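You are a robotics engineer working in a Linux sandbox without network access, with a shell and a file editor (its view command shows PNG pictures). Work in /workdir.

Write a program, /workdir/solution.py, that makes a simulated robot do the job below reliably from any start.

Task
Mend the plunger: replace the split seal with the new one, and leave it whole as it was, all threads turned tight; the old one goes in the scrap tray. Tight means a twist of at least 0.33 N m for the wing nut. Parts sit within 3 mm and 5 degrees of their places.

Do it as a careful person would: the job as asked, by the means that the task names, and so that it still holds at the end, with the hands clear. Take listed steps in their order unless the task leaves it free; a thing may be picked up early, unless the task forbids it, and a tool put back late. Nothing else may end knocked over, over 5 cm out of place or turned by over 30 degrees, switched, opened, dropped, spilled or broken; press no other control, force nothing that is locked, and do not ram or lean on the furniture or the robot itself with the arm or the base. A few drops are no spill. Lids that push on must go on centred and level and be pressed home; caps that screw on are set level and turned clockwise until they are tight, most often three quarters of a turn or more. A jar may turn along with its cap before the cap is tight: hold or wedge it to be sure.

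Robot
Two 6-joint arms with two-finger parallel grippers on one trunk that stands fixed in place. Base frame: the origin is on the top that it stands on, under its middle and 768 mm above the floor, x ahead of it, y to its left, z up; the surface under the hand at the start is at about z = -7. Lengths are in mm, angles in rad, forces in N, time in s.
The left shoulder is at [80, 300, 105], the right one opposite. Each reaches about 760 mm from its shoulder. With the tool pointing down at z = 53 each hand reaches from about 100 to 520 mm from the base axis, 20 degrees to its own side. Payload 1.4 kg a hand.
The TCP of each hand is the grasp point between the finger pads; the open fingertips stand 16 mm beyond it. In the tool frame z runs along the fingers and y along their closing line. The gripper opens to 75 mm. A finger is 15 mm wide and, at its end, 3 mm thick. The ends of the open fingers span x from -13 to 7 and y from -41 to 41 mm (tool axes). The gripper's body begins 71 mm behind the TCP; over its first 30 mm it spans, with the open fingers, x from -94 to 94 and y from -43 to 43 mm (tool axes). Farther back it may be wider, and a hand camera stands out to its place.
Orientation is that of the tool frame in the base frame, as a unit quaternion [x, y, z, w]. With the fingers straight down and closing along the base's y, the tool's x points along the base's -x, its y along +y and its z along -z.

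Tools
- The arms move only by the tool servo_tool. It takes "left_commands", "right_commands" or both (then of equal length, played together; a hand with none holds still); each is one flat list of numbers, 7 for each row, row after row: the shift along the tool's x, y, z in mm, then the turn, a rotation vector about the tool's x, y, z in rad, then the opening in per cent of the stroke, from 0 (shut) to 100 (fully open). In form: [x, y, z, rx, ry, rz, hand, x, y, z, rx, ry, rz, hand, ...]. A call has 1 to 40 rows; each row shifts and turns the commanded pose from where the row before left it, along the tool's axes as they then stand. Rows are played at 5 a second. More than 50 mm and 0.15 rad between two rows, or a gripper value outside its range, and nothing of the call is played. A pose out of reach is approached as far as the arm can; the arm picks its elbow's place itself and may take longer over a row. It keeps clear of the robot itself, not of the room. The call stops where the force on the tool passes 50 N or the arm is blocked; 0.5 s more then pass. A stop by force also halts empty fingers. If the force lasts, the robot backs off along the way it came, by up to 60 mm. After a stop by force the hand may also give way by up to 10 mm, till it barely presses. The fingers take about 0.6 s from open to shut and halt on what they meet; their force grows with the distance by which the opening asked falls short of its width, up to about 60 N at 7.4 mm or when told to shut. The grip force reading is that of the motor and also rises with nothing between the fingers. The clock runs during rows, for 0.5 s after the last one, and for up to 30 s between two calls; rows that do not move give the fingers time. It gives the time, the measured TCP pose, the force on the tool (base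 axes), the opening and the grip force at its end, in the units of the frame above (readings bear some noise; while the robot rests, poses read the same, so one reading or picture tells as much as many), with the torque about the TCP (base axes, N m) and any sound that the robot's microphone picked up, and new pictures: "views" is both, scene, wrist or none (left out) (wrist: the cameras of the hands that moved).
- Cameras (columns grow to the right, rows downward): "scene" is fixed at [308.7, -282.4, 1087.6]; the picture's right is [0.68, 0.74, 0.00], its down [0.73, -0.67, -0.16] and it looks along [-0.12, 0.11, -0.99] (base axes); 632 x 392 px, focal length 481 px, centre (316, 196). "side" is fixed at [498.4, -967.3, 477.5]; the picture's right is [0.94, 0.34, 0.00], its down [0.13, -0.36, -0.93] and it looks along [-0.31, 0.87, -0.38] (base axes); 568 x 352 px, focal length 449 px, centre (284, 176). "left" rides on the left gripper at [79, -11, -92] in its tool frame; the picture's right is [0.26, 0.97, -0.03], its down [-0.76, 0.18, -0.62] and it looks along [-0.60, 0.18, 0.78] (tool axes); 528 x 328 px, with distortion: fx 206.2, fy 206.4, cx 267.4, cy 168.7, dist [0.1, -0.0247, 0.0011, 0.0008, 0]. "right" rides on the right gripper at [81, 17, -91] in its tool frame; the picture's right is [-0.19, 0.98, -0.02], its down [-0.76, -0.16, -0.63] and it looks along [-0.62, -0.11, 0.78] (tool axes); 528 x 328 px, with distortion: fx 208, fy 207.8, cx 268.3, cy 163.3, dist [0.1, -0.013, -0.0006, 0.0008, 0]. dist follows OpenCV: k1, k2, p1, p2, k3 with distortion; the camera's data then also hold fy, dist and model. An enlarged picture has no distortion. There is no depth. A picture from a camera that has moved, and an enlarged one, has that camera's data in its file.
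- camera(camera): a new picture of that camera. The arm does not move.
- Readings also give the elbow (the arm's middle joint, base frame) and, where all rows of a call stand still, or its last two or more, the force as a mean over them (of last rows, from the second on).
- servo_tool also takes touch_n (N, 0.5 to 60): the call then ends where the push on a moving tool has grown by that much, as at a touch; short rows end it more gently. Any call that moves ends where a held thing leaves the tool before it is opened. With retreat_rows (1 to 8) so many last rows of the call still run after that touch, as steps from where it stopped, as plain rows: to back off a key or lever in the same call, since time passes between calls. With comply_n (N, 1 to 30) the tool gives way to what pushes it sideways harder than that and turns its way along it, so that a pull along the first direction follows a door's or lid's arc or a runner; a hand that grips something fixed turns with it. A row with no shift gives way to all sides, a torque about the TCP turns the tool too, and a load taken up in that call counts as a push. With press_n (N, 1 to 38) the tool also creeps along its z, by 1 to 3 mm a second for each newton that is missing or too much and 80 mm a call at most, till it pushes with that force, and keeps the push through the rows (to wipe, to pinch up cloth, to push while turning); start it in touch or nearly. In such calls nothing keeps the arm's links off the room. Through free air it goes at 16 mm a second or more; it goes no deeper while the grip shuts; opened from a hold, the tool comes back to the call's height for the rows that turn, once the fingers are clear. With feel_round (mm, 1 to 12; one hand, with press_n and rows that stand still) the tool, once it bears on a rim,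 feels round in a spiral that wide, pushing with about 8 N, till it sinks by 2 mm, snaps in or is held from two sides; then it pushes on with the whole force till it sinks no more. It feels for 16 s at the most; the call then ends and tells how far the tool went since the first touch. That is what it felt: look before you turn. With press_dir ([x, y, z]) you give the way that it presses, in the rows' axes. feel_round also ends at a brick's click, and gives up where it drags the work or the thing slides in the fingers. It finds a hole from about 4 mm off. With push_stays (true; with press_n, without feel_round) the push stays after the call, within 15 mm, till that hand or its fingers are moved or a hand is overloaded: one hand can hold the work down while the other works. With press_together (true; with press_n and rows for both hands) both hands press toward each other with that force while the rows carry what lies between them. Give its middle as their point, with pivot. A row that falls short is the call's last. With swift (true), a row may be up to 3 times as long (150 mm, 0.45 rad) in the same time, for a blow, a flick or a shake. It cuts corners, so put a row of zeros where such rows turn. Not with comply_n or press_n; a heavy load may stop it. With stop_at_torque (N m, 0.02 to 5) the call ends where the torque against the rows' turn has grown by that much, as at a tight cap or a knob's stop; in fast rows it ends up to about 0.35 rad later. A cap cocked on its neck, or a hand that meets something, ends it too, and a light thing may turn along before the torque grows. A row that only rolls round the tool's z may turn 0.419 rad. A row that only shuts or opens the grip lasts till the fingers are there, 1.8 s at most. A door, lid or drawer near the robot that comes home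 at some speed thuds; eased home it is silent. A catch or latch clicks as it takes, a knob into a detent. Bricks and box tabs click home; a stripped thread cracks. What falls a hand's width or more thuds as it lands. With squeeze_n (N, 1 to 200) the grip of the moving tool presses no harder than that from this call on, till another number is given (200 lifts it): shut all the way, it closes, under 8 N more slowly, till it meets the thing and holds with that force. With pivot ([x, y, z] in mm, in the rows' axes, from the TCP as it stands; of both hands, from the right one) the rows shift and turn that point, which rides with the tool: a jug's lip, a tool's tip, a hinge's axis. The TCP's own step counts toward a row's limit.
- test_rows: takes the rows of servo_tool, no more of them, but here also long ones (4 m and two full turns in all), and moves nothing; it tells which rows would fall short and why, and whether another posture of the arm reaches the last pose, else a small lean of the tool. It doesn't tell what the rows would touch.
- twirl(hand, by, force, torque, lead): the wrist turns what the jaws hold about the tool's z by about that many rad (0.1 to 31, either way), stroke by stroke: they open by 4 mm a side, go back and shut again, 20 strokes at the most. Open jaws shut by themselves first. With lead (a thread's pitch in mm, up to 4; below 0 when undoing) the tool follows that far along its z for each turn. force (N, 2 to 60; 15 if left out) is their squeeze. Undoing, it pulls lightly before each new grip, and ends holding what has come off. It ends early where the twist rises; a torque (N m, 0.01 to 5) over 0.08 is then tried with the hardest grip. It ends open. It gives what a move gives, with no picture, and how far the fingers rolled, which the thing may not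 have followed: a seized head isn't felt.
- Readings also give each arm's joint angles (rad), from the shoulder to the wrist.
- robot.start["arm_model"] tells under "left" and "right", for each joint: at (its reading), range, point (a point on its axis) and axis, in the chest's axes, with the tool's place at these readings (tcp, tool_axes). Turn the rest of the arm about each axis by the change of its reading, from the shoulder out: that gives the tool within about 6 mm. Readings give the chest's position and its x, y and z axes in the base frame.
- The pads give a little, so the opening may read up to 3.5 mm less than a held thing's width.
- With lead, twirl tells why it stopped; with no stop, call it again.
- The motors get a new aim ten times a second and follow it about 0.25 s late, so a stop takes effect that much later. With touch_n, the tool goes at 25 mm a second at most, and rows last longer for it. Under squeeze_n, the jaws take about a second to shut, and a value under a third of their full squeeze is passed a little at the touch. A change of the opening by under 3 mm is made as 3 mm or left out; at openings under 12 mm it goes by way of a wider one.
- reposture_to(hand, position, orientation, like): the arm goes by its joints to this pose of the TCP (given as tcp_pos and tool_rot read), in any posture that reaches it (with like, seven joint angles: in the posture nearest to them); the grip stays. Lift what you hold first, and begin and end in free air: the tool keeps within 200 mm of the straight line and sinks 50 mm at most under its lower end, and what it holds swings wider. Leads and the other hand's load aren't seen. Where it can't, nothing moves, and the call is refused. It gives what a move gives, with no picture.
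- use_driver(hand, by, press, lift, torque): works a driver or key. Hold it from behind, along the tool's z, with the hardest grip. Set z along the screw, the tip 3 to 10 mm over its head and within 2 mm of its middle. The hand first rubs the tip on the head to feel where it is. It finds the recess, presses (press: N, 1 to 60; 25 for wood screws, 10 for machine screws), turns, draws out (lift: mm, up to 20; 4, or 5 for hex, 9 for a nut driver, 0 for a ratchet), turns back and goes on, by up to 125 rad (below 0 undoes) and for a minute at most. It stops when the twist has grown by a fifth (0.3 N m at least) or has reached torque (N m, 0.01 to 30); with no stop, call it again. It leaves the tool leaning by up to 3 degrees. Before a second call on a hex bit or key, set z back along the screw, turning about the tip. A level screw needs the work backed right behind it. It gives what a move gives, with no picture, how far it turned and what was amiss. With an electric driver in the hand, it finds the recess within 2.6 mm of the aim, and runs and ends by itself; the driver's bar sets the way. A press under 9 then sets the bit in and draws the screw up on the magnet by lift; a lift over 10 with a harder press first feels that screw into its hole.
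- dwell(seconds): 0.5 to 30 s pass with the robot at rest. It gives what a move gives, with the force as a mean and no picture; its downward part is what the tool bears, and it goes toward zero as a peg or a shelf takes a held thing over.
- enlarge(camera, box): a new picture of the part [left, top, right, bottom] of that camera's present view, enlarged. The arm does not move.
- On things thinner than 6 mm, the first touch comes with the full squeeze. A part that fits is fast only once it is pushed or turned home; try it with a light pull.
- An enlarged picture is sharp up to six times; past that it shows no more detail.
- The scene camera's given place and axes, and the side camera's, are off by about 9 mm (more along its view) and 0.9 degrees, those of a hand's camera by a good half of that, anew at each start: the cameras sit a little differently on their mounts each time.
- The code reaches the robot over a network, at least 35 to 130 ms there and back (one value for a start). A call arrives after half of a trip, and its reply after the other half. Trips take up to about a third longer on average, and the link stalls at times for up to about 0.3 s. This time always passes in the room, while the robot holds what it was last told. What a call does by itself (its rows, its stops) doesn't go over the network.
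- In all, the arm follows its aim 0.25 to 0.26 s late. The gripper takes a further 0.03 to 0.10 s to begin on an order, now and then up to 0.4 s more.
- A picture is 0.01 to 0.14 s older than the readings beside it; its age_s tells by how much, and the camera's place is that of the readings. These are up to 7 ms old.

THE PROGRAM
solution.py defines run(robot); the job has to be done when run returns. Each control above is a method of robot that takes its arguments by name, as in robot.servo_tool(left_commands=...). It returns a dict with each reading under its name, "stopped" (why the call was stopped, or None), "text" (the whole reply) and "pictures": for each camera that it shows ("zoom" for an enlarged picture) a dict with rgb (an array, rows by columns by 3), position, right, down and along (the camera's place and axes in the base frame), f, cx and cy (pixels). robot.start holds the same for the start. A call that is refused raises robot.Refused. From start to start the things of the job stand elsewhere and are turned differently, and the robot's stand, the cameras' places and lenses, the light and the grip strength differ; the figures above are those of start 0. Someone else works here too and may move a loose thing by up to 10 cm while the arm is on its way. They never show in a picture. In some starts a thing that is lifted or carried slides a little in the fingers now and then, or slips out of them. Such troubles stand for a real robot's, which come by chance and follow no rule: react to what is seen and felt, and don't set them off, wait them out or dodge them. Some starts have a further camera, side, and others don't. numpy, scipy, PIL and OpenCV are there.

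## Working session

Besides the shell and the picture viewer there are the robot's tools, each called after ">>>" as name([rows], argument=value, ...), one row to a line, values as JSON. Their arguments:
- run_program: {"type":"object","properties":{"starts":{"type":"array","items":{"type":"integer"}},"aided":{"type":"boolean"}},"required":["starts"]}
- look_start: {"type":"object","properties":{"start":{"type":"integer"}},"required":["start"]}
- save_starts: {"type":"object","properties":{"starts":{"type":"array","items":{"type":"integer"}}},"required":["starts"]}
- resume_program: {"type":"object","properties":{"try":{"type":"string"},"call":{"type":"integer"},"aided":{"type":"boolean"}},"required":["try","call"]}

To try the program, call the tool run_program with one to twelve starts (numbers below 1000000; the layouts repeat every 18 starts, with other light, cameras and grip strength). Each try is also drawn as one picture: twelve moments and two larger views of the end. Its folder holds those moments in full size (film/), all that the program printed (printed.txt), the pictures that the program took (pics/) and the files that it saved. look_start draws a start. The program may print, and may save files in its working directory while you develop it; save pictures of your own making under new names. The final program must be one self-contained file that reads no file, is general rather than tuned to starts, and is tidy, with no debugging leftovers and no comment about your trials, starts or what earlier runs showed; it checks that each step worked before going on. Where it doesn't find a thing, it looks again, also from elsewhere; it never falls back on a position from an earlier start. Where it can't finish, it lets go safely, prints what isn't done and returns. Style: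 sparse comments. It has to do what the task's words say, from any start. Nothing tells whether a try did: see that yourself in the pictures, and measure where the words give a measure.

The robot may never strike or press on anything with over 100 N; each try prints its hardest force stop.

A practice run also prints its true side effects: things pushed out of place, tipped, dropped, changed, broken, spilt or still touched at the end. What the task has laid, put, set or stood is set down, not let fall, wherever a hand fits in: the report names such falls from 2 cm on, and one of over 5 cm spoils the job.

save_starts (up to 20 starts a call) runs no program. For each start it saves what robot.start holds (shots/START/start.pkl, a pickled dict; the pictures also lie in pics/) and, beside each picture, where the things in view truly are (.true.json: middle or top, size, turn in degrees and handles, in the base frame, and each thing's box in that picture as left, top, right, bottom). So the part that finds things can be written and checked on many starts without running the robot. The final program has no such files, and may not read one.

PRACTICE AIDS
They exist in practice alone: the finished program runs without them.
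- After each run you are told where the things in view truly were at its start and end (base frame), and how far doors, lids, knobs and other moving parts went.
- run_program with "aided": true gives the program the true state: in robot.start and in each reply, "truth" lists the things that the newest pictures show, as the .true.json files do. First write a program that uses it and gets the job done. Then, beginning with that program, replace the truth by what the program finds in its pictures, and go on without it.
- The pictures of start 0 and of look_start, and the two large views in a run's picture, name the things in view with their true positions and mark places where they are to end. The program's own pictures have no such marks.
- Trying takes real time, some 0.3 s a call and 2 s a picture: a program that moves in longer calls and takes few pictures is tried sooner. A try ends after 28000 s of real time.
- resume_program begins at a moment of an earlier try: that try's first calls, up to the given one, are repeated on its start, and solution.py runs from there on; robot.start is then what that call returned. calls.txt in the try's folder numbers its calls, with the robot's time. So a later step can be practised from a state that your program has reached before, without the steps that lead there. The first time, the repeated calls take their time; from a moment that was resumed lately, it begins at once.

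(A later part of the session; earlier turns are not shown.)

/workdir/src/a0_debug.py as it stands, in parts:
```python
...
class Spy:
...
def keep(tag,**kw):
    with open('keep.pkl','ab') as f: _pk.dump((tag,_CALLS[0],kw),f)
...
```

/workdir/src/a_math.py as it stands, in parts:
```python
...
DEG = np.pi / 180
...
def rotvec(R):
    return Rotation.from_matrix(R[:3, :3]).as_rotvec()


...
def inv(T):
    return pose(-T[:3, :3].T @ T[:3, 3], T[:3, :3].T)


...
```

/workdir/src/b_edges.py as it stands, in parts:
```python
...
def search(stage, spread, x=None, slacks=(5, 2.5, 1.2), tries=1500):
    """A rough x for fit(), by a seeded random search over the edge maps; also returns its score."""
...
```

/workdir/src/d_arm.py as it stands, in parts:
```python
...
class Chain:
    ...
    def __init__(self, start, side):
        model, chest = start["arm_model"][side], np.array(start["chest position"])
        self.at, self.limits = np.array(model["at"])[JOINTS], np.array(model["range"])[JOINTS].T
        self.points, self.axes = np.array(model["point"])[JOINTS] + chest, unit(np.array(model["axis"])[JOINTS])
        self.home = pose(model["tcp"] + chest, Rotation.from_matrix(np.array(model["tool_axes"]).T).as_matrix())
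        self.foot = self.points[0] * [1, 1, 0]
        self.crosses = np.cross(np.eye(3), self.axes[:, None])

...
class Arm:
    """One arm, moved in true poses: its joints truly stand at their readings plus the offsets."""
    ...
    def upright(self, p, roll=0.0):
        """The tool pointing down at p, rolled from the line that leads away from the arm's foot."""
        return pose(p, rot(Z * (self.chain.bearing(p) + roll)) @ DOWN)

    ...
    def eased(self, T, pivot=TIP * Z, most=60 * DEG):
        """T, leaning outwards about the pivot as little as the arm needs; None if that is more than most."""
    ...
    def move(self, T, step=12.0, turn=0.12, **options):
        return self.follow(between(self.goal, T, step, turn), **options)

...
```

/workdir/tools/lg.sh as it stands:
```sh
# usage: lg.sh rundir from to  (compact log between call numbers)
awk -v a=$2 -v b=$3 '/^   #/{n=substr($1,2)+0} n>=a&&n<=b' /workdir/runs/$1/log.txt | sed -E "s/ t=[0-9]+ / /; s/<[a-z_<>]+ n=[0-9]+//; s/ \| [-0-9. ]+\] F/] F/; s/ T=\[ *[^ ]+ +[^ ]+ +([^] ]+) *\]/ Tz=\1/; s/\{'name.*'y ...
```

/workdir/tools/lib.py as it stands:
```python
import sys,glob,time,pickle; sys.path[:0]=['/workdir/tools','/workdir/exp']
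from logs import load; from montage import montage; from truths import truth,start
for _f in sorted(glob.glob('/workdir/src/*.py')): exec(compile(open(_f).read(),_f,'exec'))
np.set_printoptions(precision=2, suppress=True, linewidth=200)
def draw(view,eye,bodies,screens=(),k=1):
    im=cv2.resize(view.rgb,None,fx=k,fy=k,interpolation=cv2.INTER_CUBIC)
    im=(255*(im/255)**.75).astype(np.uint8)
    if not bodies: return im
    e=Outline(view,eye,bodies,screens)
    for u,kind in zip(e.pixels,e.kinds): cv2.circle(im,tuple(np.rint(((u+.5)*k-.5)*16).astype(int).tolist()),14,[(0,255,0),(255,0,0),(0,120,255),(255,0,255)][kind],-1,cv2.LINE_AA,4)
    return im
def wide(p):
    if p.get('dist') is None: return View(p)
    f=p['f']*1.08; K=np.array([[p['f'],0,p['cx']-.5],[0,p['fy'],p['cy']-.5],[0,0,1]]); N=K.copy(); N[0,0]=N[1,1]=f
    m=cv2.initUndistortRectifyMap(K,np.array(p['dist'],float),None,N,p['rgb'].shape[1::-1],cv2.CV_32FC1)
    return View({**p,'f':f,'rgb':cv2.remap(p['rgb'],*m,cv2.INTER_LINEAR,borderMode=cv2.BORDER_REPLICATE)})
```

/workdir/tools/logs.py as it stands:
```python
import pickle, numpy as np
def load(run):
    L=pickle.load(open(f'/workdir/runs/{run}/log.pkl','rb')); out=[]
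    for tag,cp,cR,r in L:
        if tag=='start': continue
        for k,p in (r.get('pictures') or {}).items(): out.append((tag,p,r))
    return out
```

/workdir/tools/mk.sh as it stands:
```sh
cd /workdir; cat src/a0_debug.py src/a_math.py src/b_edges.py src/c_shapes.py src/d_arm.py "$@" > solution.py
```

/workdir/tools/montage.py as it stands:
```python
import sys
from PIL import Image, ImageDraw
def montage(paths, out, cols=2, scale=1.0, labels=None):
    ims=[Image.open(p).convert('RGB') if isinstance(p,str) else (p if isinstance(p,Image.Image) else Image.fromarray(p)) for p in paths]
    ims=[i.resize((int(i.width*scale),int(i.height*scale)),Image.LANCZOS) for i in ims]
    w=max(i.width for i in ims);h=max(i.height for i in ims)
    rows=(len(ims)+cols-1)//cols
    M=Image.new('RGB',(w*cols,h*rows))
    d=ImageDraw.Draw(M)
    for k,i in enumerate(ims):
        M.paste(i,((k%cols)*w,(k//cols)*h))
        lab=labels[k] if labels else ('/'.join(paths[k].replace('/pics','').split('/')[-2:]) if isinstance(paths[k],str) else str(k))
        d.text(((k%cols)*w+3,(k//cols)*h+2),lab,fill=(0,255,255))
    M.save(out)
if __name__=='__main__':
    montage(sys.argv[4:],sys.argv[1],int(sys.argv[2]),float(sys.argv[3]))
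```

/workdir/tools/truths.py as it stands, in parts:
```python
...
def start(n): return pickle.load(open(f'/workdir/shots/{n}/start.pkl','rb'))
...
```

View /workdir/view/m.png

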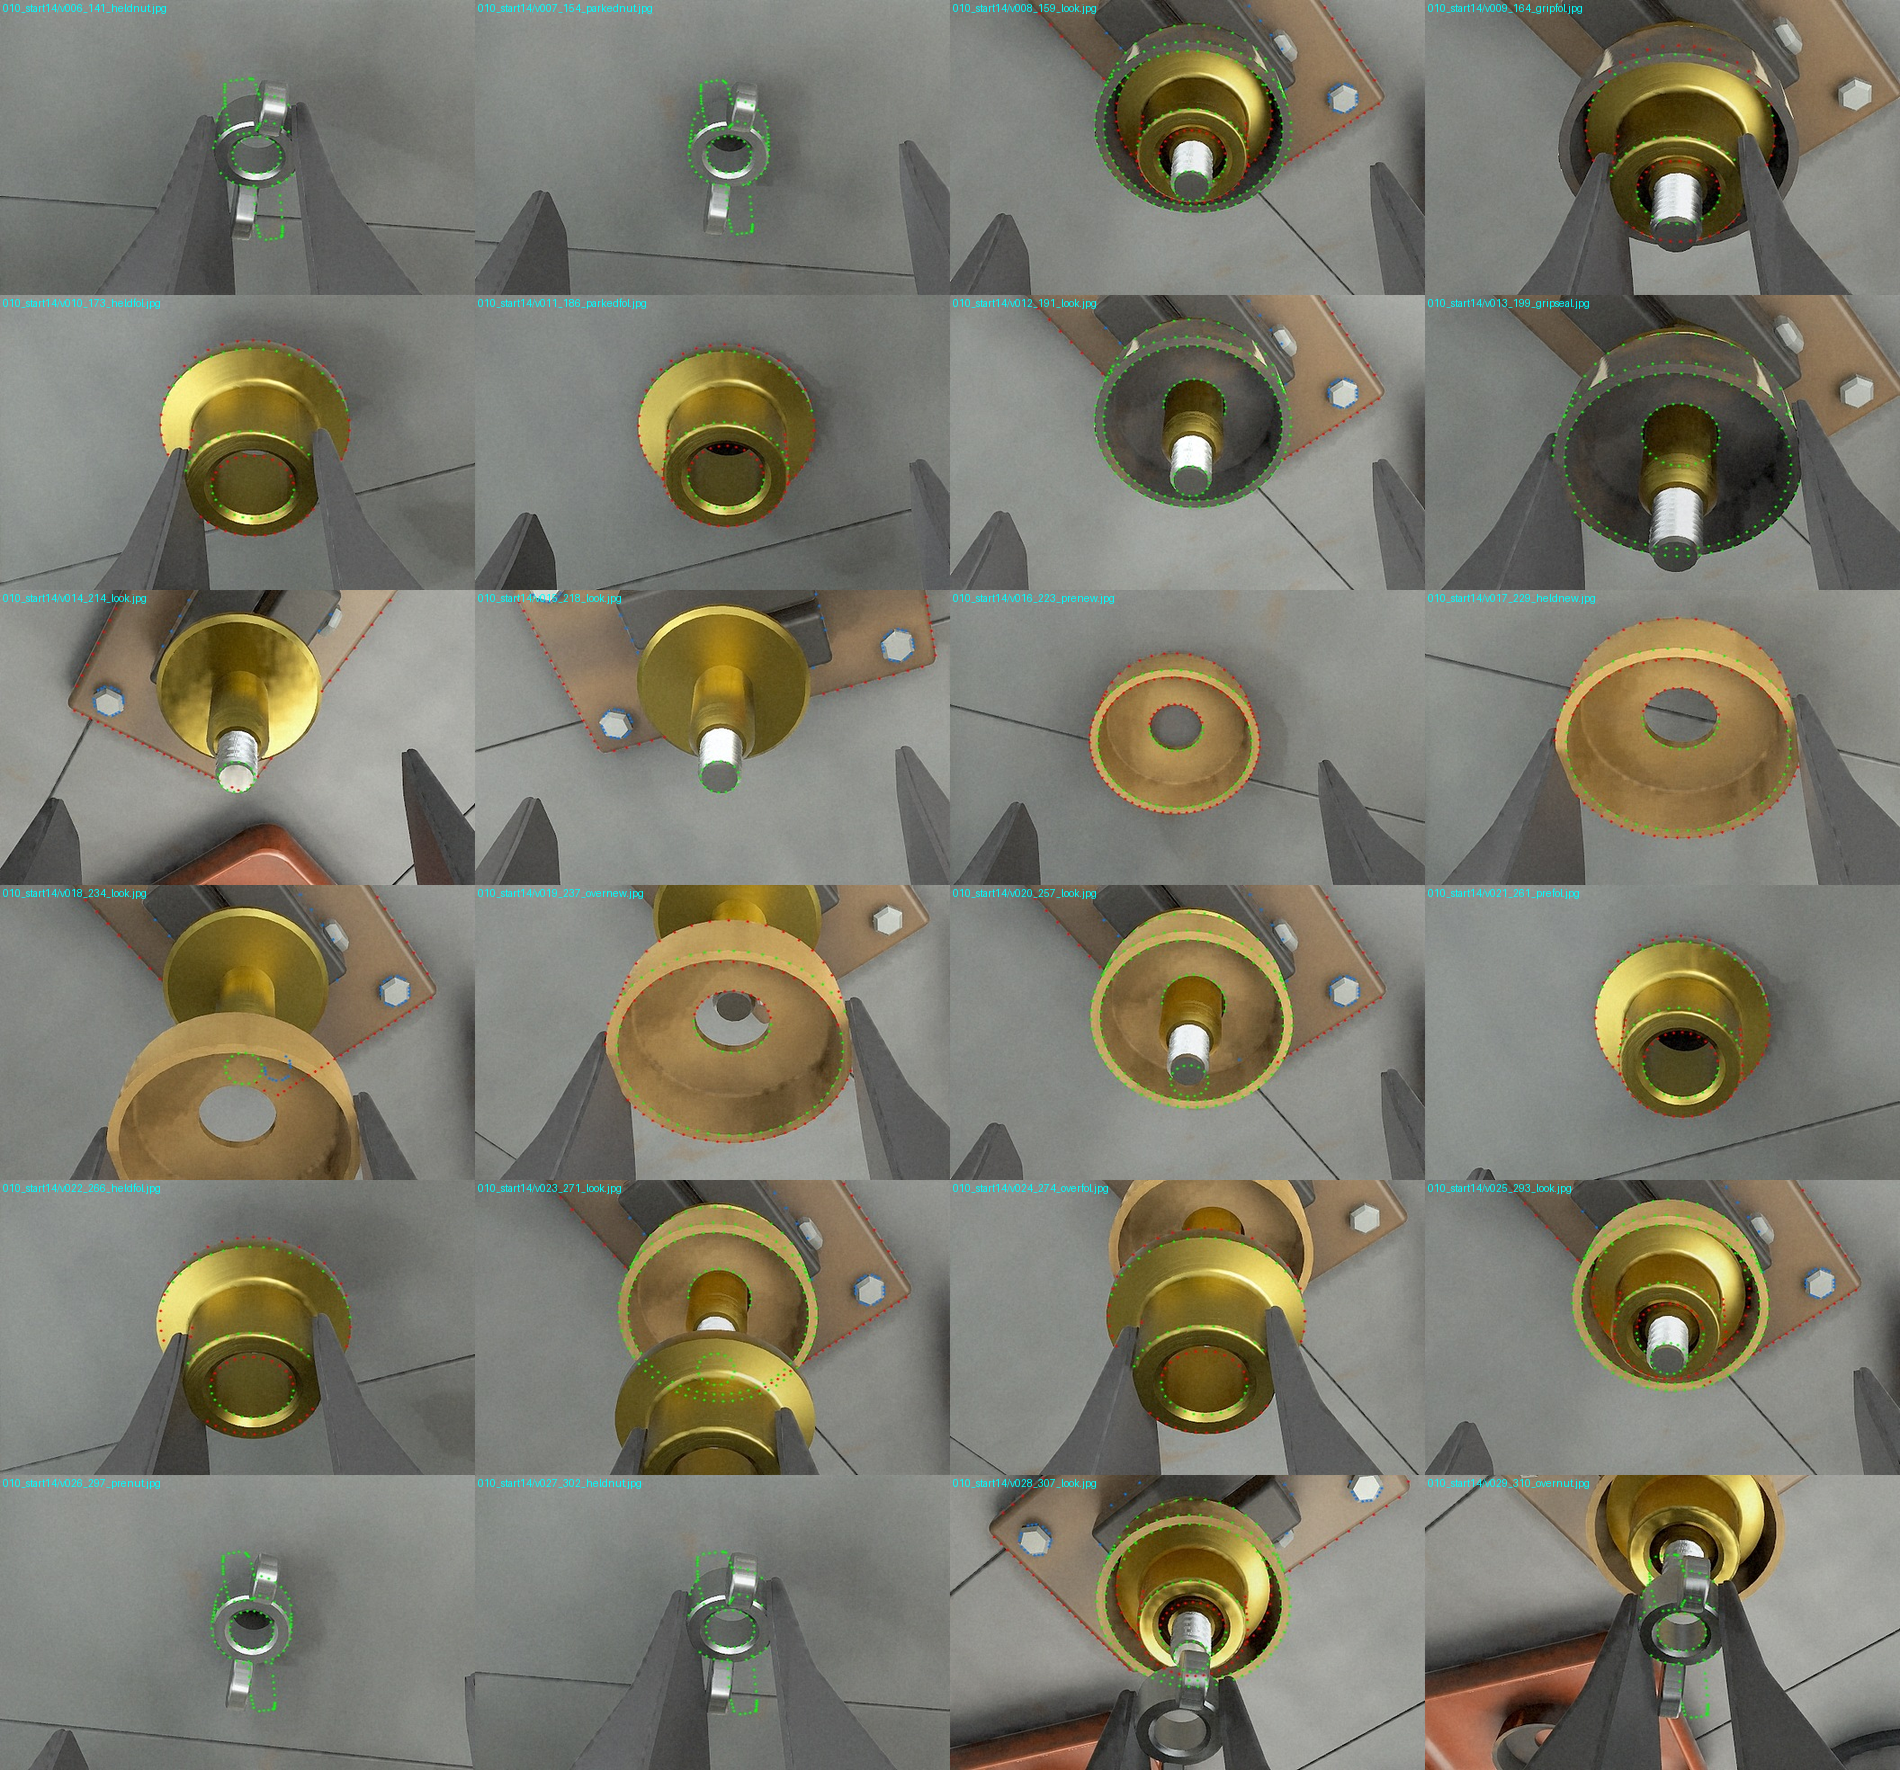

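```bash
cd /workdir && sh tools/lg.sh 010_start14 220 227 260; echo; sh tools/lg.sh 010_start14 276 325 200| grep -v " go "; echo ==== 16;  sh tools/lg.sh 010_start16 100 190 200 | grep -v " go \| settle \| park \| turn " | tail -32
```

```text
 #220 go p=[223.5 -67. 118.1] roll=-0 err=[-0.3 -0.2 0.8] F=[ 0. 0.2 -0.1] Tz=0.04 w=74.8 g=0.2 
 #221 go p=[ 221.7 -242.3 116.7] roll=0 err=[3.0 1.5 -0.5] F=[1.8 0.5 0.6] Tz=-0.04 w=74.8 g=0.0 
 #222 go p=[ 220.1 -244.6 46.1] roll=1 err=[1.3 -0.8 0.8] F=[1. 0.9 1.8] Tz=-0.02 w=74.8 g=0.1 
see pre new [-1.7 -1.0 -0.9 | -0.2 1.2 -0.0] 0.93 0.83 in tool [-3.1 0.9 -51.7 | -0.1 1.5 -20.1]
 #224 settle p=[ 218.7 -244. 19.7] roll=1 err=[1.7 0.7 3.3] F=[ 0.1 -0.1 0. ] Tz=0.03 w=74.8 g=0.0 
 #225 settle p=[ 218.7 -244.1 19.7] roll=1 err=[3.2 1.4 6.6] F=[ 0.3 -0.8 1. ] Tz=-0.01 w=74.8 g=0.0 right hand out of reach, approached as far as the arm can: row 1 (row 1: the arm would meet the robot's body; short by 4.0 mm and 0.0 rad)
 #226 settle p=[ 218.7 -244.1 19.7] roll=1 err=[4.8 2.1 9.9] F=[0. 0.3 1.3] Tz=0.01 w=74.8 g=0.1 right hand out of reach, approached as far as the arm can: row 1 (row 1: the arm would meet the robot's body; short by 3.0 mm and 0.0 rad)
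 #227 jaws p=[ 217.5 -244. 18.6] roll=-0 err=[3.6 2.2 8.8] F=[ 0.5 -0.4 0.6] Tz=0.03 w=46.6 g=8.1 {'squeeze_n': 12} 

 #276 put_on p=[222.7 -68. 120.4] roll=1 err=[0.9 2.3 7.2] F=[-0.5 0.8 0. ] Tz=-0.01 w=24.4 g=21.0 
 #277 put_on p=[222.5 -68.7 116.8] roll=1 err=[0.8 1.6 7.6] F=[ 0.1 0.2 -1.1] Tz=-0.01 w=24.4 g=21.3 
 #278 put_on p=[222.1 -68.5 113. ] roll=1 err=[0.5 1.8 7.8] F=[ 0.1 0.7 -0.8] Tz=-0.02 w=24.4 g=21.2 
 #279 put_on p=[222.2 -67.9 108.9] roll=1 err=[0.6 2.5 7.7] F=[-0.9 1.4 -0.4] Tz=0.01 w=24.4 g=21.6 
 #280 put_on p=[222.3 -68.4 105.1] roll=1 err=[0.8 2.0 7.9] F=[2.1 4.2 0.2] Tz=-0.02 w=24.4 g=21.5 
 #281 put_on p=[223.2 -67.1 101.3] roll=1 err=[1.8 3.2 8.1] F=[ 0.5 1. -1.2] Tz=0. w=24.4 g=20.9 
 #282 put_on p=[223. -67.2 97.4] roll=1 err=[1.6 3.1 8.2] F=[-0.4 0.3 -0.8] Tz=-0.02 w=24.4 g=21.3 
 #283 put_on p=[223.7 -67.2 93.5] roll=1 err=[2.4 3.1 8.3] F=[1. 0.1 0.5] Tz=0.01 w=24.4 g=21.6 
 #284 put_on p=[223.6 -67.3 89.8] roll=1 err=[2.3 3.1 8.6] F=[ 0.6 -0.4 -1.5] Tz=-0.02 w=24.4 g=21.2 
 #285 put_on p=[223.9 -67. 87.9] roll=1 err=[2.6 3.4 10.7] F=[0.7 0.1 1.6] Tz=0. w=24.4 g=21.2 
 #286 put_on p=[223.5 -66.9 85. ] roll=1 err=[2.3 3.5 11.8] F=[ 0. -1. 1.1] Tz=0.02 w=24.4 g=20.6 
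foot at 66.86
 #287 put_on p=[223.3 -68. 89.1] roll=1 err=[2.1 2.4 6.1] F=[-1.7 -2.7 -2.7] Tz=-0.01 w=24.4 g=21.1 
 #288 jaws p=[222. -69. 91.5] roll=1 err=[0.9 1.4 8.5] F=[-0.5 -1.1 -1.5] Tz=0. w=75.0 g=0.2 
look tcp off [1.1 0.0 -0.0 | -0.1 0.3 0.1] score 0.79 met 0.73 k 1.03 gap 10.0 ny 2665 yaw -12.0 [-5.0, 13.0]
 yaw -94.0 [59.0, 81.0]
see pre nut [0.5 -0.8 -0.6 | -0.0 -0.1 0.1] 0.55 0.50 in tool [-5.4 -4.1 -55.9 | -0.0 0.6 -1.0]
 #298 settle p=[ 345.2 -244.5 22.6] roll=0 err=[4.3 5.1 10.7] F=[-0.3 -0.6 1.5] Tz=0.01 w=75.0 g=0.1 
 #299 settle p=[ 341.8 -250.3 11.9] roll=1 err=[5.2 4.3 10.7] F=[1.8 0.4 3.4] Tz=-0.01 w=75.0 g=0.0 
 #300 jaws p=[ 342.1 -252.1 11.5] roll=1 err=[5.5 2.5 10.3] F=[-0.9 -0.7 0.9] Tz=0. w=16.4 g=27.2 {'squeeze_n': 30} 
 #301 pick p=[ 339.5 -251.8 27.2] roll=1 err=[2.8 2.8 6.0] F=[-3.2 0. -1.3] Tz=0.01 w=16.4 g=27.4 
see held nut [-0.5 -0.2 -0.3 | -0.0 -0.3 0.4] 0.55 0.51 in tool [-0.5 -0.1 -18.1 | -0.1 -0.3 0.4]
look tcp off [0.3 0.2 -0.1 | -0.2 0.1 -0.0] score 0.75 met 0.75 k 1.03 gap 10.0 ny 2665 yaw 126.0 [110.0, 128.0]
 #308 settle p=[224.9 -66.2 125. ] roll=91 err=[1.7 0.2 9.5] F=[-0.1 0.2 0.1] Tz=0. w=16.4 g=27.7 
 #309 settle p=[223. -66. 115.2] roll=90 err=[1.4 0.5 9.2] F=[1. 3.7 1.2] Tz=-0.01 w=16.4 g=27.9 
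see over nut [0.0 0.0 0.1 | 0.3 0.2 -0.3] 0.67 0.57 in tool [-0.6 -0.1 -18.0 | -0.2 -0.6 0.1]
 #311 put_on p=[222.2 -65.5 111.3] roll=90 err=[0.6 1.0 9.3] F=[0.2 1.2 1.8] Tz=0.01 w=16.4 g=27.5 
 #312 put_on p=[222.5 -65.8 109. ] roll=91 err=[0.9 0.6 11.0] F=[1.1 0. 2.1] Tz=-0.05 w=16.4 g=27.5 
 #313 put_on p=[222.5 -65.7 108.9] roll=90 err=[0.9 0.7 14.9] F=[0.7 2.1 5.5] Tz=0.05 w=16.4 g=27.5 
foot at 105.99
 #314 put_on p=[222.5 -65.7 111.7] roll=90 err=[0.9 0.7 4.8] F=[-0.2 -0.8 -2.5] Tz=0.04 w=16.4 g=28.0 
 #315 turn p=[225.2 -65.1 116.6] roll=-89 err=[1.5 1.6 7.8] F=[ 0.9 1.2 -0.1] Tz=0.04 w=16.4 g=27.2 {'stop_at_torque': 0.5} 
 #316 jaws p=[224.4 -65.5 117.2] roll=-89 err=[0.7 1.2 8.4] F=[0.4 0.7 0.6] Tz=0.02 w=60.2 g=0.0 
 #317 turn p=[225.1 -65.3 116.7] roll=91 err=[1.2 1.4 8.0] F=[-0.5 -2.4 -2.2] Tz=-0.01 w=60.2 g=0.1 
 #318 settle p=[224.3 -65.7 117.8] roll=91 err=[0.5 1.1 7.1] F=[ 0. -0.7 -1.2] Tz=0. w=60.2 g=0.0 
 #319 settle p=[223.7 -65.4 112.2] roll=91 err=[0.5 2.5 8.6] F=[-1.3 -0.9 0.1] Tz=0.03 w=60.2 g=0.0 
look tcp off [-0.0 0.5 -0.1 | -0.2 -0.0 0.0] score 0.67 met 0.67 k 1.03 gap 11.3 ny 147 yaw -34.0 [-10.0, 18.0]
 #322 jaws p=[224.1 -65.7 112.2] roll=91 err=[0.9 2.2 8.6] F=[0.3 0.7 0.4] Tz=-0.04 w=0.0 g=39.4 {'squeeze_n': 60} 
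 #323 turn p=[224.7 -64.5 116.7] roll=-89 err=[1.0 2.3 8.6] F=[1.8 1.4 1. ] Tz=-0.01 w=0.0 g=39.5 {'stop_at_torque': 0.5} 
 #324 jaws p=[223.7 -65.3 116.9] roll=-89 err=[0.0 1.5 8.8] F=[-0.4 0.5 -0.2] Tz=0.03 w=59.6 g=0.1 
 #325 turn p=[225.1 -65.3 116.4] roll=91 err=[1.3 1.5 8.4] F=[1.1 3.1 1.7] Tz=-0.06 w=59.6 g=0.1 
==== 16
pull 10 4.13 5.63 7.88
 #106 run p=[255.8 -32.1 135.3] roll=90 err=[-0.4 0.0 -2.6] F=[-0.4 -0.9 -1.6] Tz=0.02 w=18.7 g=27.7 
see held nut [-0.1 -0.1 -0.0 | 0.0 -0.9 -1.7] 0.70 0.89 in tool [-0.1 -0.0 -17.8 | -0.1 -0.9 -1.8]
 #121 jaws p=[ 340.4 -250.1 9.5] roll=0 err=[0.7 -0.1 -0.1] F=[ 0.4 0.3 -0.1] Tz=-0.03 w=69.8 g=0.0 
see parked nut [0.1 -0.6 0.0 | -0.0 0.2 -3.6] 0.57 0.70 in tool [1.2 -0.0 -40.1 | -0.0 -0.0 -3.7]
look tcp off [0.6 -0.5 0.0 | -0.1 -0.1 -0.0] score 0.80 met 0.84 k 0.99 gap 7.9 ny 1944 yaw 7.0 [-3.0, 17.0]
 #132 jaws p=[256.1 -30.5 96.7] roll=0 err=[1.0 -0.8 0.4] F=[-0.5 -0.3 -0.3] Tz=0.05 w=28.4 g=24.4 {'squeeze_n': 25} 
see grip fol [-0.3 -0.3 -0.7 | -0.6 0.3 -0.0] 0.83 0.48 in tool [-0.4 0.1 -30.7 | -0.1 0.7 -0.0]
 #134 lift_off p=[255.9 -31.2 97. ] roll=0 err=[0.9 -1.4 -3.3] F=[ 1. -0.9 -2.8] Tz=0.02 w=28.4 g=24.4 
 #135 lift_off p=[255.6 -31.2 97. ] roll=0 err=[0.7 -1.3 -7.3] F=[-2.2 -3.2 -5.3] Tz=-0.01 w=28.4 g=24.4 
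 #136 lift_off p=[256.3 -30.6 103.8] roll=0 err=[1.3 -0.8 -4.5] F=[ 1.6 1.8 -1.3] Tz=0. w=28.4 g=25.0 
 #137 lift_off p=[256. -29.9 108.4] roll=0 err=[1.0 -0.1 -3.9] F=[-0.4 -0.8 -1.8] Tz=-0.01 w=28.4 g=24.4 
 #138 lift_off p=[257.4 -31.5 140.8] roll=0 err=[2.0 -0.2 -2.2] F=[1.7 3.7 0. ] Tz=-0.04 w=28.4 g=24.5 
see held fol [-1.1 0.1 -0.8 | 0.1 -0.0 -0.0] 0.85 0.61 in tool [-1.1 -0.2 -30.8 | 0.1 0.0 0.0]
 #153 jaws p=[ 330.3 -369.6 21.6] roll=0 err=[0.7 0.4 -0.8] F=[1.8 0.6 0.1] Tz=-0.01 w=69.8 g=0.1 
see parked fol [-1.4 0.1 -1.2 | -1.0 0.3 0.0] 0.83 0.60 in tool [0.1 -0.9 -53.5 | -1.2 -0.2 0.1]
look tcp off [0.3 0.1 0.1 | -0.1 -0.1 -0.1] score 0.81 met 0.88 k 0.99 gap 7.9 ny 1944 yaw 7.0 [-3.0, 17.0]
 #164 jaws p=[255.3 -32.2 83.9] roll=0 err=[-0.1 -0.3 -0.2] F=[-1.3 -0.4 0.2] Tz=-0.01 w=55.4 g=6.9 {'squeeze_n': 12} 
see grip seal [-0.2 0.1 1.7 | 1.4 0.1 -0.0] 0.78 0.81 in tool [-0.0 0.2 -20.3 | 0.9 -1.1 0.0]
 #166 lift_off p=[254.8 -32.5 84.2] roll=0 err=[-0.5 -0.5 -3.9] F=[-1.4 -0.6 -2.7] Tz=-0.01 w=55.4 g=7.3 
 #167 lift_off p=[254.9 -32.6 84.5] roll=0 err=[-0.4 -0.6 -7.7] F=[-1.6 -2.5 -4.8] Tz=0. w=55.4 g=7.2 
 #168 lift_off p=[254.7 -33. 85.1] roll=0 err=[-0.5 -1.0 -11.1] F=[-2.4 -3.7 -6.4] Tz=0. w=55.4 g=7.8 
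 #169 lift_off p=[255.4 -32.3 88. ] roll=0 err=[0.1 -0.2 -12.2] F=[-2.3 -3. -8.5] Tz=-0.01 w=55.4 g=7.8 
 #170 lift_off p=[256.3 -32.6 133.4] roll=-0 err=[0.8 -0.7 -1.6] F=[-0.1 0.6 0.1] Tz=0.02 w=33.1 g=0.1 stopped in row 7 (right hand): the held thing left the tool; the commanded pose is now the measur
 #174 jaws p=[289.1 216.7 53.8] roll=-0 err=[-4.9 -11.3 14.8] F=[-1. -2.3 -0.4] Tz=0.02 w=70.2 g=0.1 
 #178 run p=[252.2 -43.5 138.1] roll=70 err=[-3.9 -11.6 8.7] F=[2.8 5.2 3.2] Tz=-0.02 w=70.2 g=0.1 
look tcp off [-0.6 -1.0 -2.0 | -0.4 0.2 -0.1] score 0.65 met 0.55 k 0.99 gap 7.9 ny 1944 yaw 7.0 [-3.0, 17.0]
 #181 run p=[250.2 -43.7 139. ] roll=0 err=[-6.0 -11.8 9.6] F=[-0.5 -1. 0.2] Tz=0.02 w=70.2 g=0.2 
 #182 run p=[250.7 -42.9 138.1] roll=-69 err=[-5.5 -11.1 8.7] F=[0.3 1.3 0.3] Tz=0.04 w=70.2 g=0.1 
look tcp off [-1.0 0.4 1.2 | 0.1 -0.0 0.2] score 0.82 met 0.81 k 0.99 gap 7.9 ny 1944 yaw 7.0 [-3.0, 17.0]
 #185 run p=[251.2 -44.5 139.2] roll=0 err=[-5.0 -12.8 9.8] F=[-2.7 -4.3 -2.8] Tz=-0.03 w=70.2 g=0.1 
see pre new [-2.5 -2.4 -1.1 | -0.6 0.8 0.0] 0.90 0.81 in tool [9.7 7.7 -65.5 | 0.4 -0.2 -28.1]
```

```bash
cd /workdir && grep -h -o -E "(stopped in|right hand|sound|heard).*" runs/010_start1[46]/log.txt | cut -c1-330 | sort | uniq | head -12
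cat > exp/e7.py <<'EOF'
def run(robot):
    robot=Spy(robot); a=Arm(robot,'right')
    a.move(a.eased(a.upright(a.T[:3,3]+[-40,0,30])),step=30)
    a.move(a.eased(a.upright([290,-300,130])),step=30)
    def test(poses):
        rows=[]; last=a.aim
        for T in poses:
            st=inv(last)@T; rows+=[*st[:3,3],*rotvec(st),100]; last=T
        return robot.test_rows(right_commands=[float(v) for v in rows])
    out=[]
    for b in (0,60,-60):
      for z in (10,30,80,110,140):
        for roll in (0,30,60,90,110,-30,-60,-90,-110):
            rs=np.arange(230,80,-10)
            r=test([a.upright(a.chain.foot+[x*np.cos(b*DEG),x*np.sin(b*DEG),z],roll*DEG) for x in rs])
            out.append((b,z,roll,{k:v for k,v in r.items() if k!='truth'}))
    keep('scan',out=out)
    out=[]
    for z in (10,80,130):
        for roll in (0,45,90,-45,-90):
          for d in ((1,0),(.7,-.7),(0.3,-.95)):
            r=test([a.upright(np.array([x*d[0],x*d[1],z]),roll*DEG) for x in np.arange(170,20,-10)])
            out.append((d,z,roll,{k:v for k,v in r.items() if k!='truth'}))
    keep('mast',out=out)
EOF
sh tools/mk.sh exp/e7.py
```

```text
heard: thud
right hand out of reach, approached as far as the arm can: row 1 (row 1: the arm would meet the robot's body; short by 3.0 mm and 0.0 rad)
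right hand out of reach, approached as far as the arm can: row 1 (row 1: the arm would meet the robot's body; short by 4.0 mm and 0.0 rad)
right hand out of reach, approached as far as the arm can: row 1 (row 1: the arm would meet the robot's body; short by 5.0 mm and 0.0 rad)
right hand out of reach, approached as far as the arm can: row 1 (row 1: the arm would meet the robot's body; short by 9.0 mm and 0.0 rad)
right hand out of reach, approached as far as the arm can: row 11 (row 11: the arm would meet the other arm; short by 12.0 mm and 0.035 rad)
right hand out of reach, approached as far as the arm can: row 2 (row 2: joint 4 at its end (1 is at the shoulder); short by 5.0 mm and 0.0 rad)
right hand out of reach, approached as far as the arm can: row 8 (row 8: the arm would meet the other arm; short by 4.0 mm and 0.0 rad)
right hand out of reach, approached as far as the arm can: row 9 (row 9: joint 4 at its end (1 is at the shoulder); short by 7.0 mm and 0.0 rad)
stopped in row 3 (right hand): the held thing left the tool; the commanded pose is now the measured one 
stopped in row 4 (right hand): the held thing left the tool; the commanded pose is now the measured one 
stopped in row 7 (right hand): the held thing left the tool; the commanded pose is now the measured one 
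```

>>> run_program(starts=[14], aided=true)

```text
start 14: the program ran to its end; ended at 11 s after 182 calls; force stops 0; side effects: none; picture: runs/011_start14/film.png
truly, at the start (base frame, mm): new seal middle [215.0, -244.0, 3.0], turned -107.0 degrees; brass follower middle [220.0, -67.0, 70.0], turned -96.0 degrees; wing nut middle [220.0, -67.0, 90.0], turned -96.0 degrees; split seal middle [220.0, -67.0, 63.0], turned -96.0 degrees; pump scrap top [158.0, 85.0, -1.0], turned -118.0 degrees; soap box middle [618.0, 258.0, 22.0], turned -52.0 degrees; leaflet middle [534.0, -60.0, 116.0], turned -80.0 degrees; pump barrel middle [464.0, -580.0, 118.0], turned -123.0 degrees; mosquito coil box middle [664.0, 386.0, 13.0], turned -78.0 degrees; scrap tray middle [158.0, 85.0, 6.0], turned -118.0 degrees
truly, at the end (base frame, mm): new seal middle [215.0, -244.0, 3.0], turned -107.0 degrees; brass follower middle [220.0, -67.0, 70.0], turned -96.0 degrees; wing nut middle [220.0, -67.0, 90.0], turned -96.0 degrees; split seal middle [220.0, -67.0, 63.0], turned -96.0 degrees; pump scrap top [158.0, 85.0, -1.0], turned -118.0 degrees; soap box middle [618.0, 258.0, 22.0], turned -52.0 degrees; mosquito coil box middle [664.0, 386.0, 13.0], turned -78.0 degrees; pump barrel middle [464.0, -580.0, 118.0], turned -123.0 degrees; leaflet middle [534.0, -60.0, 116.0], turned -80.0 degrees; scrap tray middle [158.0, 85.0, 6.0], turned -118.0 degrees
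```

```bash
cd /workdir && cat >> tools/lib.py <<'EOF'
def kept(run):
    out=[]
    with open(f'/workdir/runs/{run}/keep.pkl','rb') as f:
        try:
            while 1: out.append(pickle.load(f))
        except EOFError: return out
EOF
export OMP_NUM_THREADS=1; python3 - <<'EOF'
exec(open('/workdir/tools/lib.py').read())
import re
K=kept('011_start14')
print(K[0][2]['out'][0]); print(K[0][2]['out'][21])
EOF
```

```text
(0, 10, 0, {'stopped': None, 'text': "right hand would fall short: row 8, 9, 10, 11, 12, 13, 14, 15 (row 8: the arm would meet the robot's body; short by 6.0 mm and 0.0 rad; no clear posture reaches the last pose from here; it does with the tool turned by [-0.367, 0.367, 0.0] rad about the base axes)", 'right hand would fall short': "row 8, 9, 10, 11, 12, 13, 14, 15 (row 8: the arm would meet the robot's body; short by 6.0 mm and 0.0 rad; no clear posture reaches the last pose from here; it does with the tool turned by [-0.367, 0.367, 0.0] rad about the base axes)", 'pictures': {}})
(0, 80, 90, {'stopped': None, 'text': "right hand would fall short: row 13, 14, 15 (row 13: the arm would meet the robot's body; short by 11.0 mm and 0.0 rad; no clear posture reaches the last pose from here)", 'right hand would fall short': "row 13, 14, 15 (row 13: the arm would meet the robot's body; short by 11.0 mm and 0.0 rad; no clear posture reaches the last pose from here)", 'pictures': {}})
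```

```bash
cd /workdir && export OMP_NUM_THREADS=1; python3 - <<'EOF'
exec(open('/workdir/tools/lib.py').read())
import re
K=kept('011_start14')
def first(r,xs):
    m=re.search(r'\(row (\d+): ([^;]*); short by ([\d.]+)',r['text'])
    if not m: return '  ok '
    return f"{xs[int(m[1])-1]+float(m[3]):4.0f}{'b' if 'body' in m[2] else 'j' if 'joint' in m[2] else '?'}"
o=K[0][2]['out']; print('rolls',[x[2] for x in o[:9]])
for i in range(0,len(o),9): print(o[i][:2],*[first(x[3],np.arange(230,80,-10)) for x in o[i:i+9]])
o=K[1][2]['out']
for d in range(3):
  for z in range(3): print(o[z*15+d][:2],*[first(x[3],np.arange(170,20,-10)) for x in o[z*15+d:z*15+15:3]])
print({re.sub(r'[\d.,\-\[\] ]+',' ',x[3]['text']) for k in K for x in k[2]['out']})
s=start(14); m=s['arm_model']['right']; print({k:np.array(v).round(2).tolist() for k,v in m.items()})
EOF
```

```text
rolls [0, 30, 60, 90, 110, -30, -60, -90, -110]
(0, 10)  166b  158b  113b  123b  137b  112b  115b  127b  137b
(0, 30)  161b  154b  122b  130b  142b   ok   120b  132b  142b
(0, 80)  126b  121b  115b  121b  130b   ok   114b  122b  130b
(0, 110)   95b   ok   108b  109b  115b   ok   108b  111b  117b
(0, 140)   ok    ok   100j  120j  136j   ok   100j  120j  136j
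(60, 10)  166b  159b  159b  160b  185b  111b  115b  155b  159b
(60, 30)  161b  155b  152b  156b  167b   94b  121b  147b  151b
(60, 80)  126b  121b  114b  120b  132b   ok   115b  122b  132b
(60, 110)   95b   ok   108b  111b  116b   ok   108b  112b  117b
(60, 140)   ok    ok   100j  120j  136j   ok   101j  121j  137j
(-60, 10)  167b  159b  111b  152b  157b  136b  156b  156b  181b
(-60, 30)  161b  155b  121b  144b  149b  134b  148b  154b  164b
(-60, 80)  126b  120b  115b  120b  131b   ok   115b  122b  131b
(-60, 110)   95b   ok   107b  110b  115b   ok   107b  111b  116b
(-60, 140)   ok    ok   100j  121j  136j   ok   101j  120j  136j
((1, 0), 10)  111b  128b  131b   82b   95b
((1, 0), 80)   80b   93b   99b   57b   78b
((1, 0), 130)   55b   79b   81b   ok    67b
((0.7, -0.7), 10)  133b  131b  146b  111b   86b
((0.7, -0.7), 80)   98b  105b  123b   82b   62b
((0.7, -0.7), 130)   76b   92b  109b   59b   68b
((0.3, -0.95), 10)  331b  300b  329b  201b  252b
((0.3, -0.95), 80)  257b  136b  305b   90b   79b
((0.3, -0.95), 130)  112b  122b  305j   71b   59b
{"right hand would fall short: row (row : the arm would meet the robot's body; short by mm and rad; no clear posture reaches the last pose from here)", 'right hand would fall short: row (row : joint at its end ( is at the shoulder); short by mm and rad; no clear posture reaches the last pose from here)', 'every row is in reach', "right hand would fall short: row (row : the arm would meet the robot's body; short by mm and rad; no clear posture reaches the last pose from here; it does with the tool turned by rad about the base axes)"}Traceback (most recent call last):
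  File "<stdin>", line 14, in <module>
numpy._core._exceptions._UFuncOutputCastingError: Cannot cast ufunc 'multiply' output from dtype('float64') to dtype('bool') with casting rule 'same_kind'
```

```bash
cd /workdir
python3 tools/montage.py view/m.png 3 1.0 $(for n in 0 1 2 3 4 5 6 7 8 9 10 11; do echo shots/$n/pics/*_scene.png; done); python3 tools/montage.py view/m2.png 3 1.0 $(for n in 12 13 14 15 16 17 22 25 29 30 31 35; do echo shots/$n/pics/*_scene.png; done); python3 - <<'EOF'
exec(open('/workdir/tools/lib.py').read())
s=start(14); print(s['arm_model']['right'])
EOF
```

```text
{'at': [0.0075, 0.46147, 0.0, 1.27933, 1.43414, 1.56713, 0.00367], 'range': [[-2.58309, 3.01942], [-1.53589, 2.05949], [0.0, 0.0], [0.03491, 3.05433], [-1.53589, 1.53589], [0.03491, 3.10669], [-2.05949, 2.05949]], 'point': [[60.0, -300.0, -40.9], [80.0, -299.8, 0.0], [80.0, -299.8, 0.0], [197.5, -298.9, 236.4], [449.1, -297.1, 254.1], [486.2, -296.8, 178.9], [445.5, -297.0, 144.9]], 'axis': [[0.0, 0.0, 1.0], [-0.0075, 1.0, 0.0], [0.0, 0.0, 0.0], [-0.0075, 1.0, 0.0], [-0.0075, 1.0, 0.0], [-0.9994, -0.0075, 0.0333], [-0.0333, 0.0035, -0.9994]], 'slides': [False, False, False, False, False, False, False], 'tcp': [397.2, -296.7, 15.4], 'tool_axes': [[-0.9994, -0.0037, 0.0333], [-0.0036, 1.0, 0.0036], [-0.0333, 0.0035, -0.9994]]}
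```

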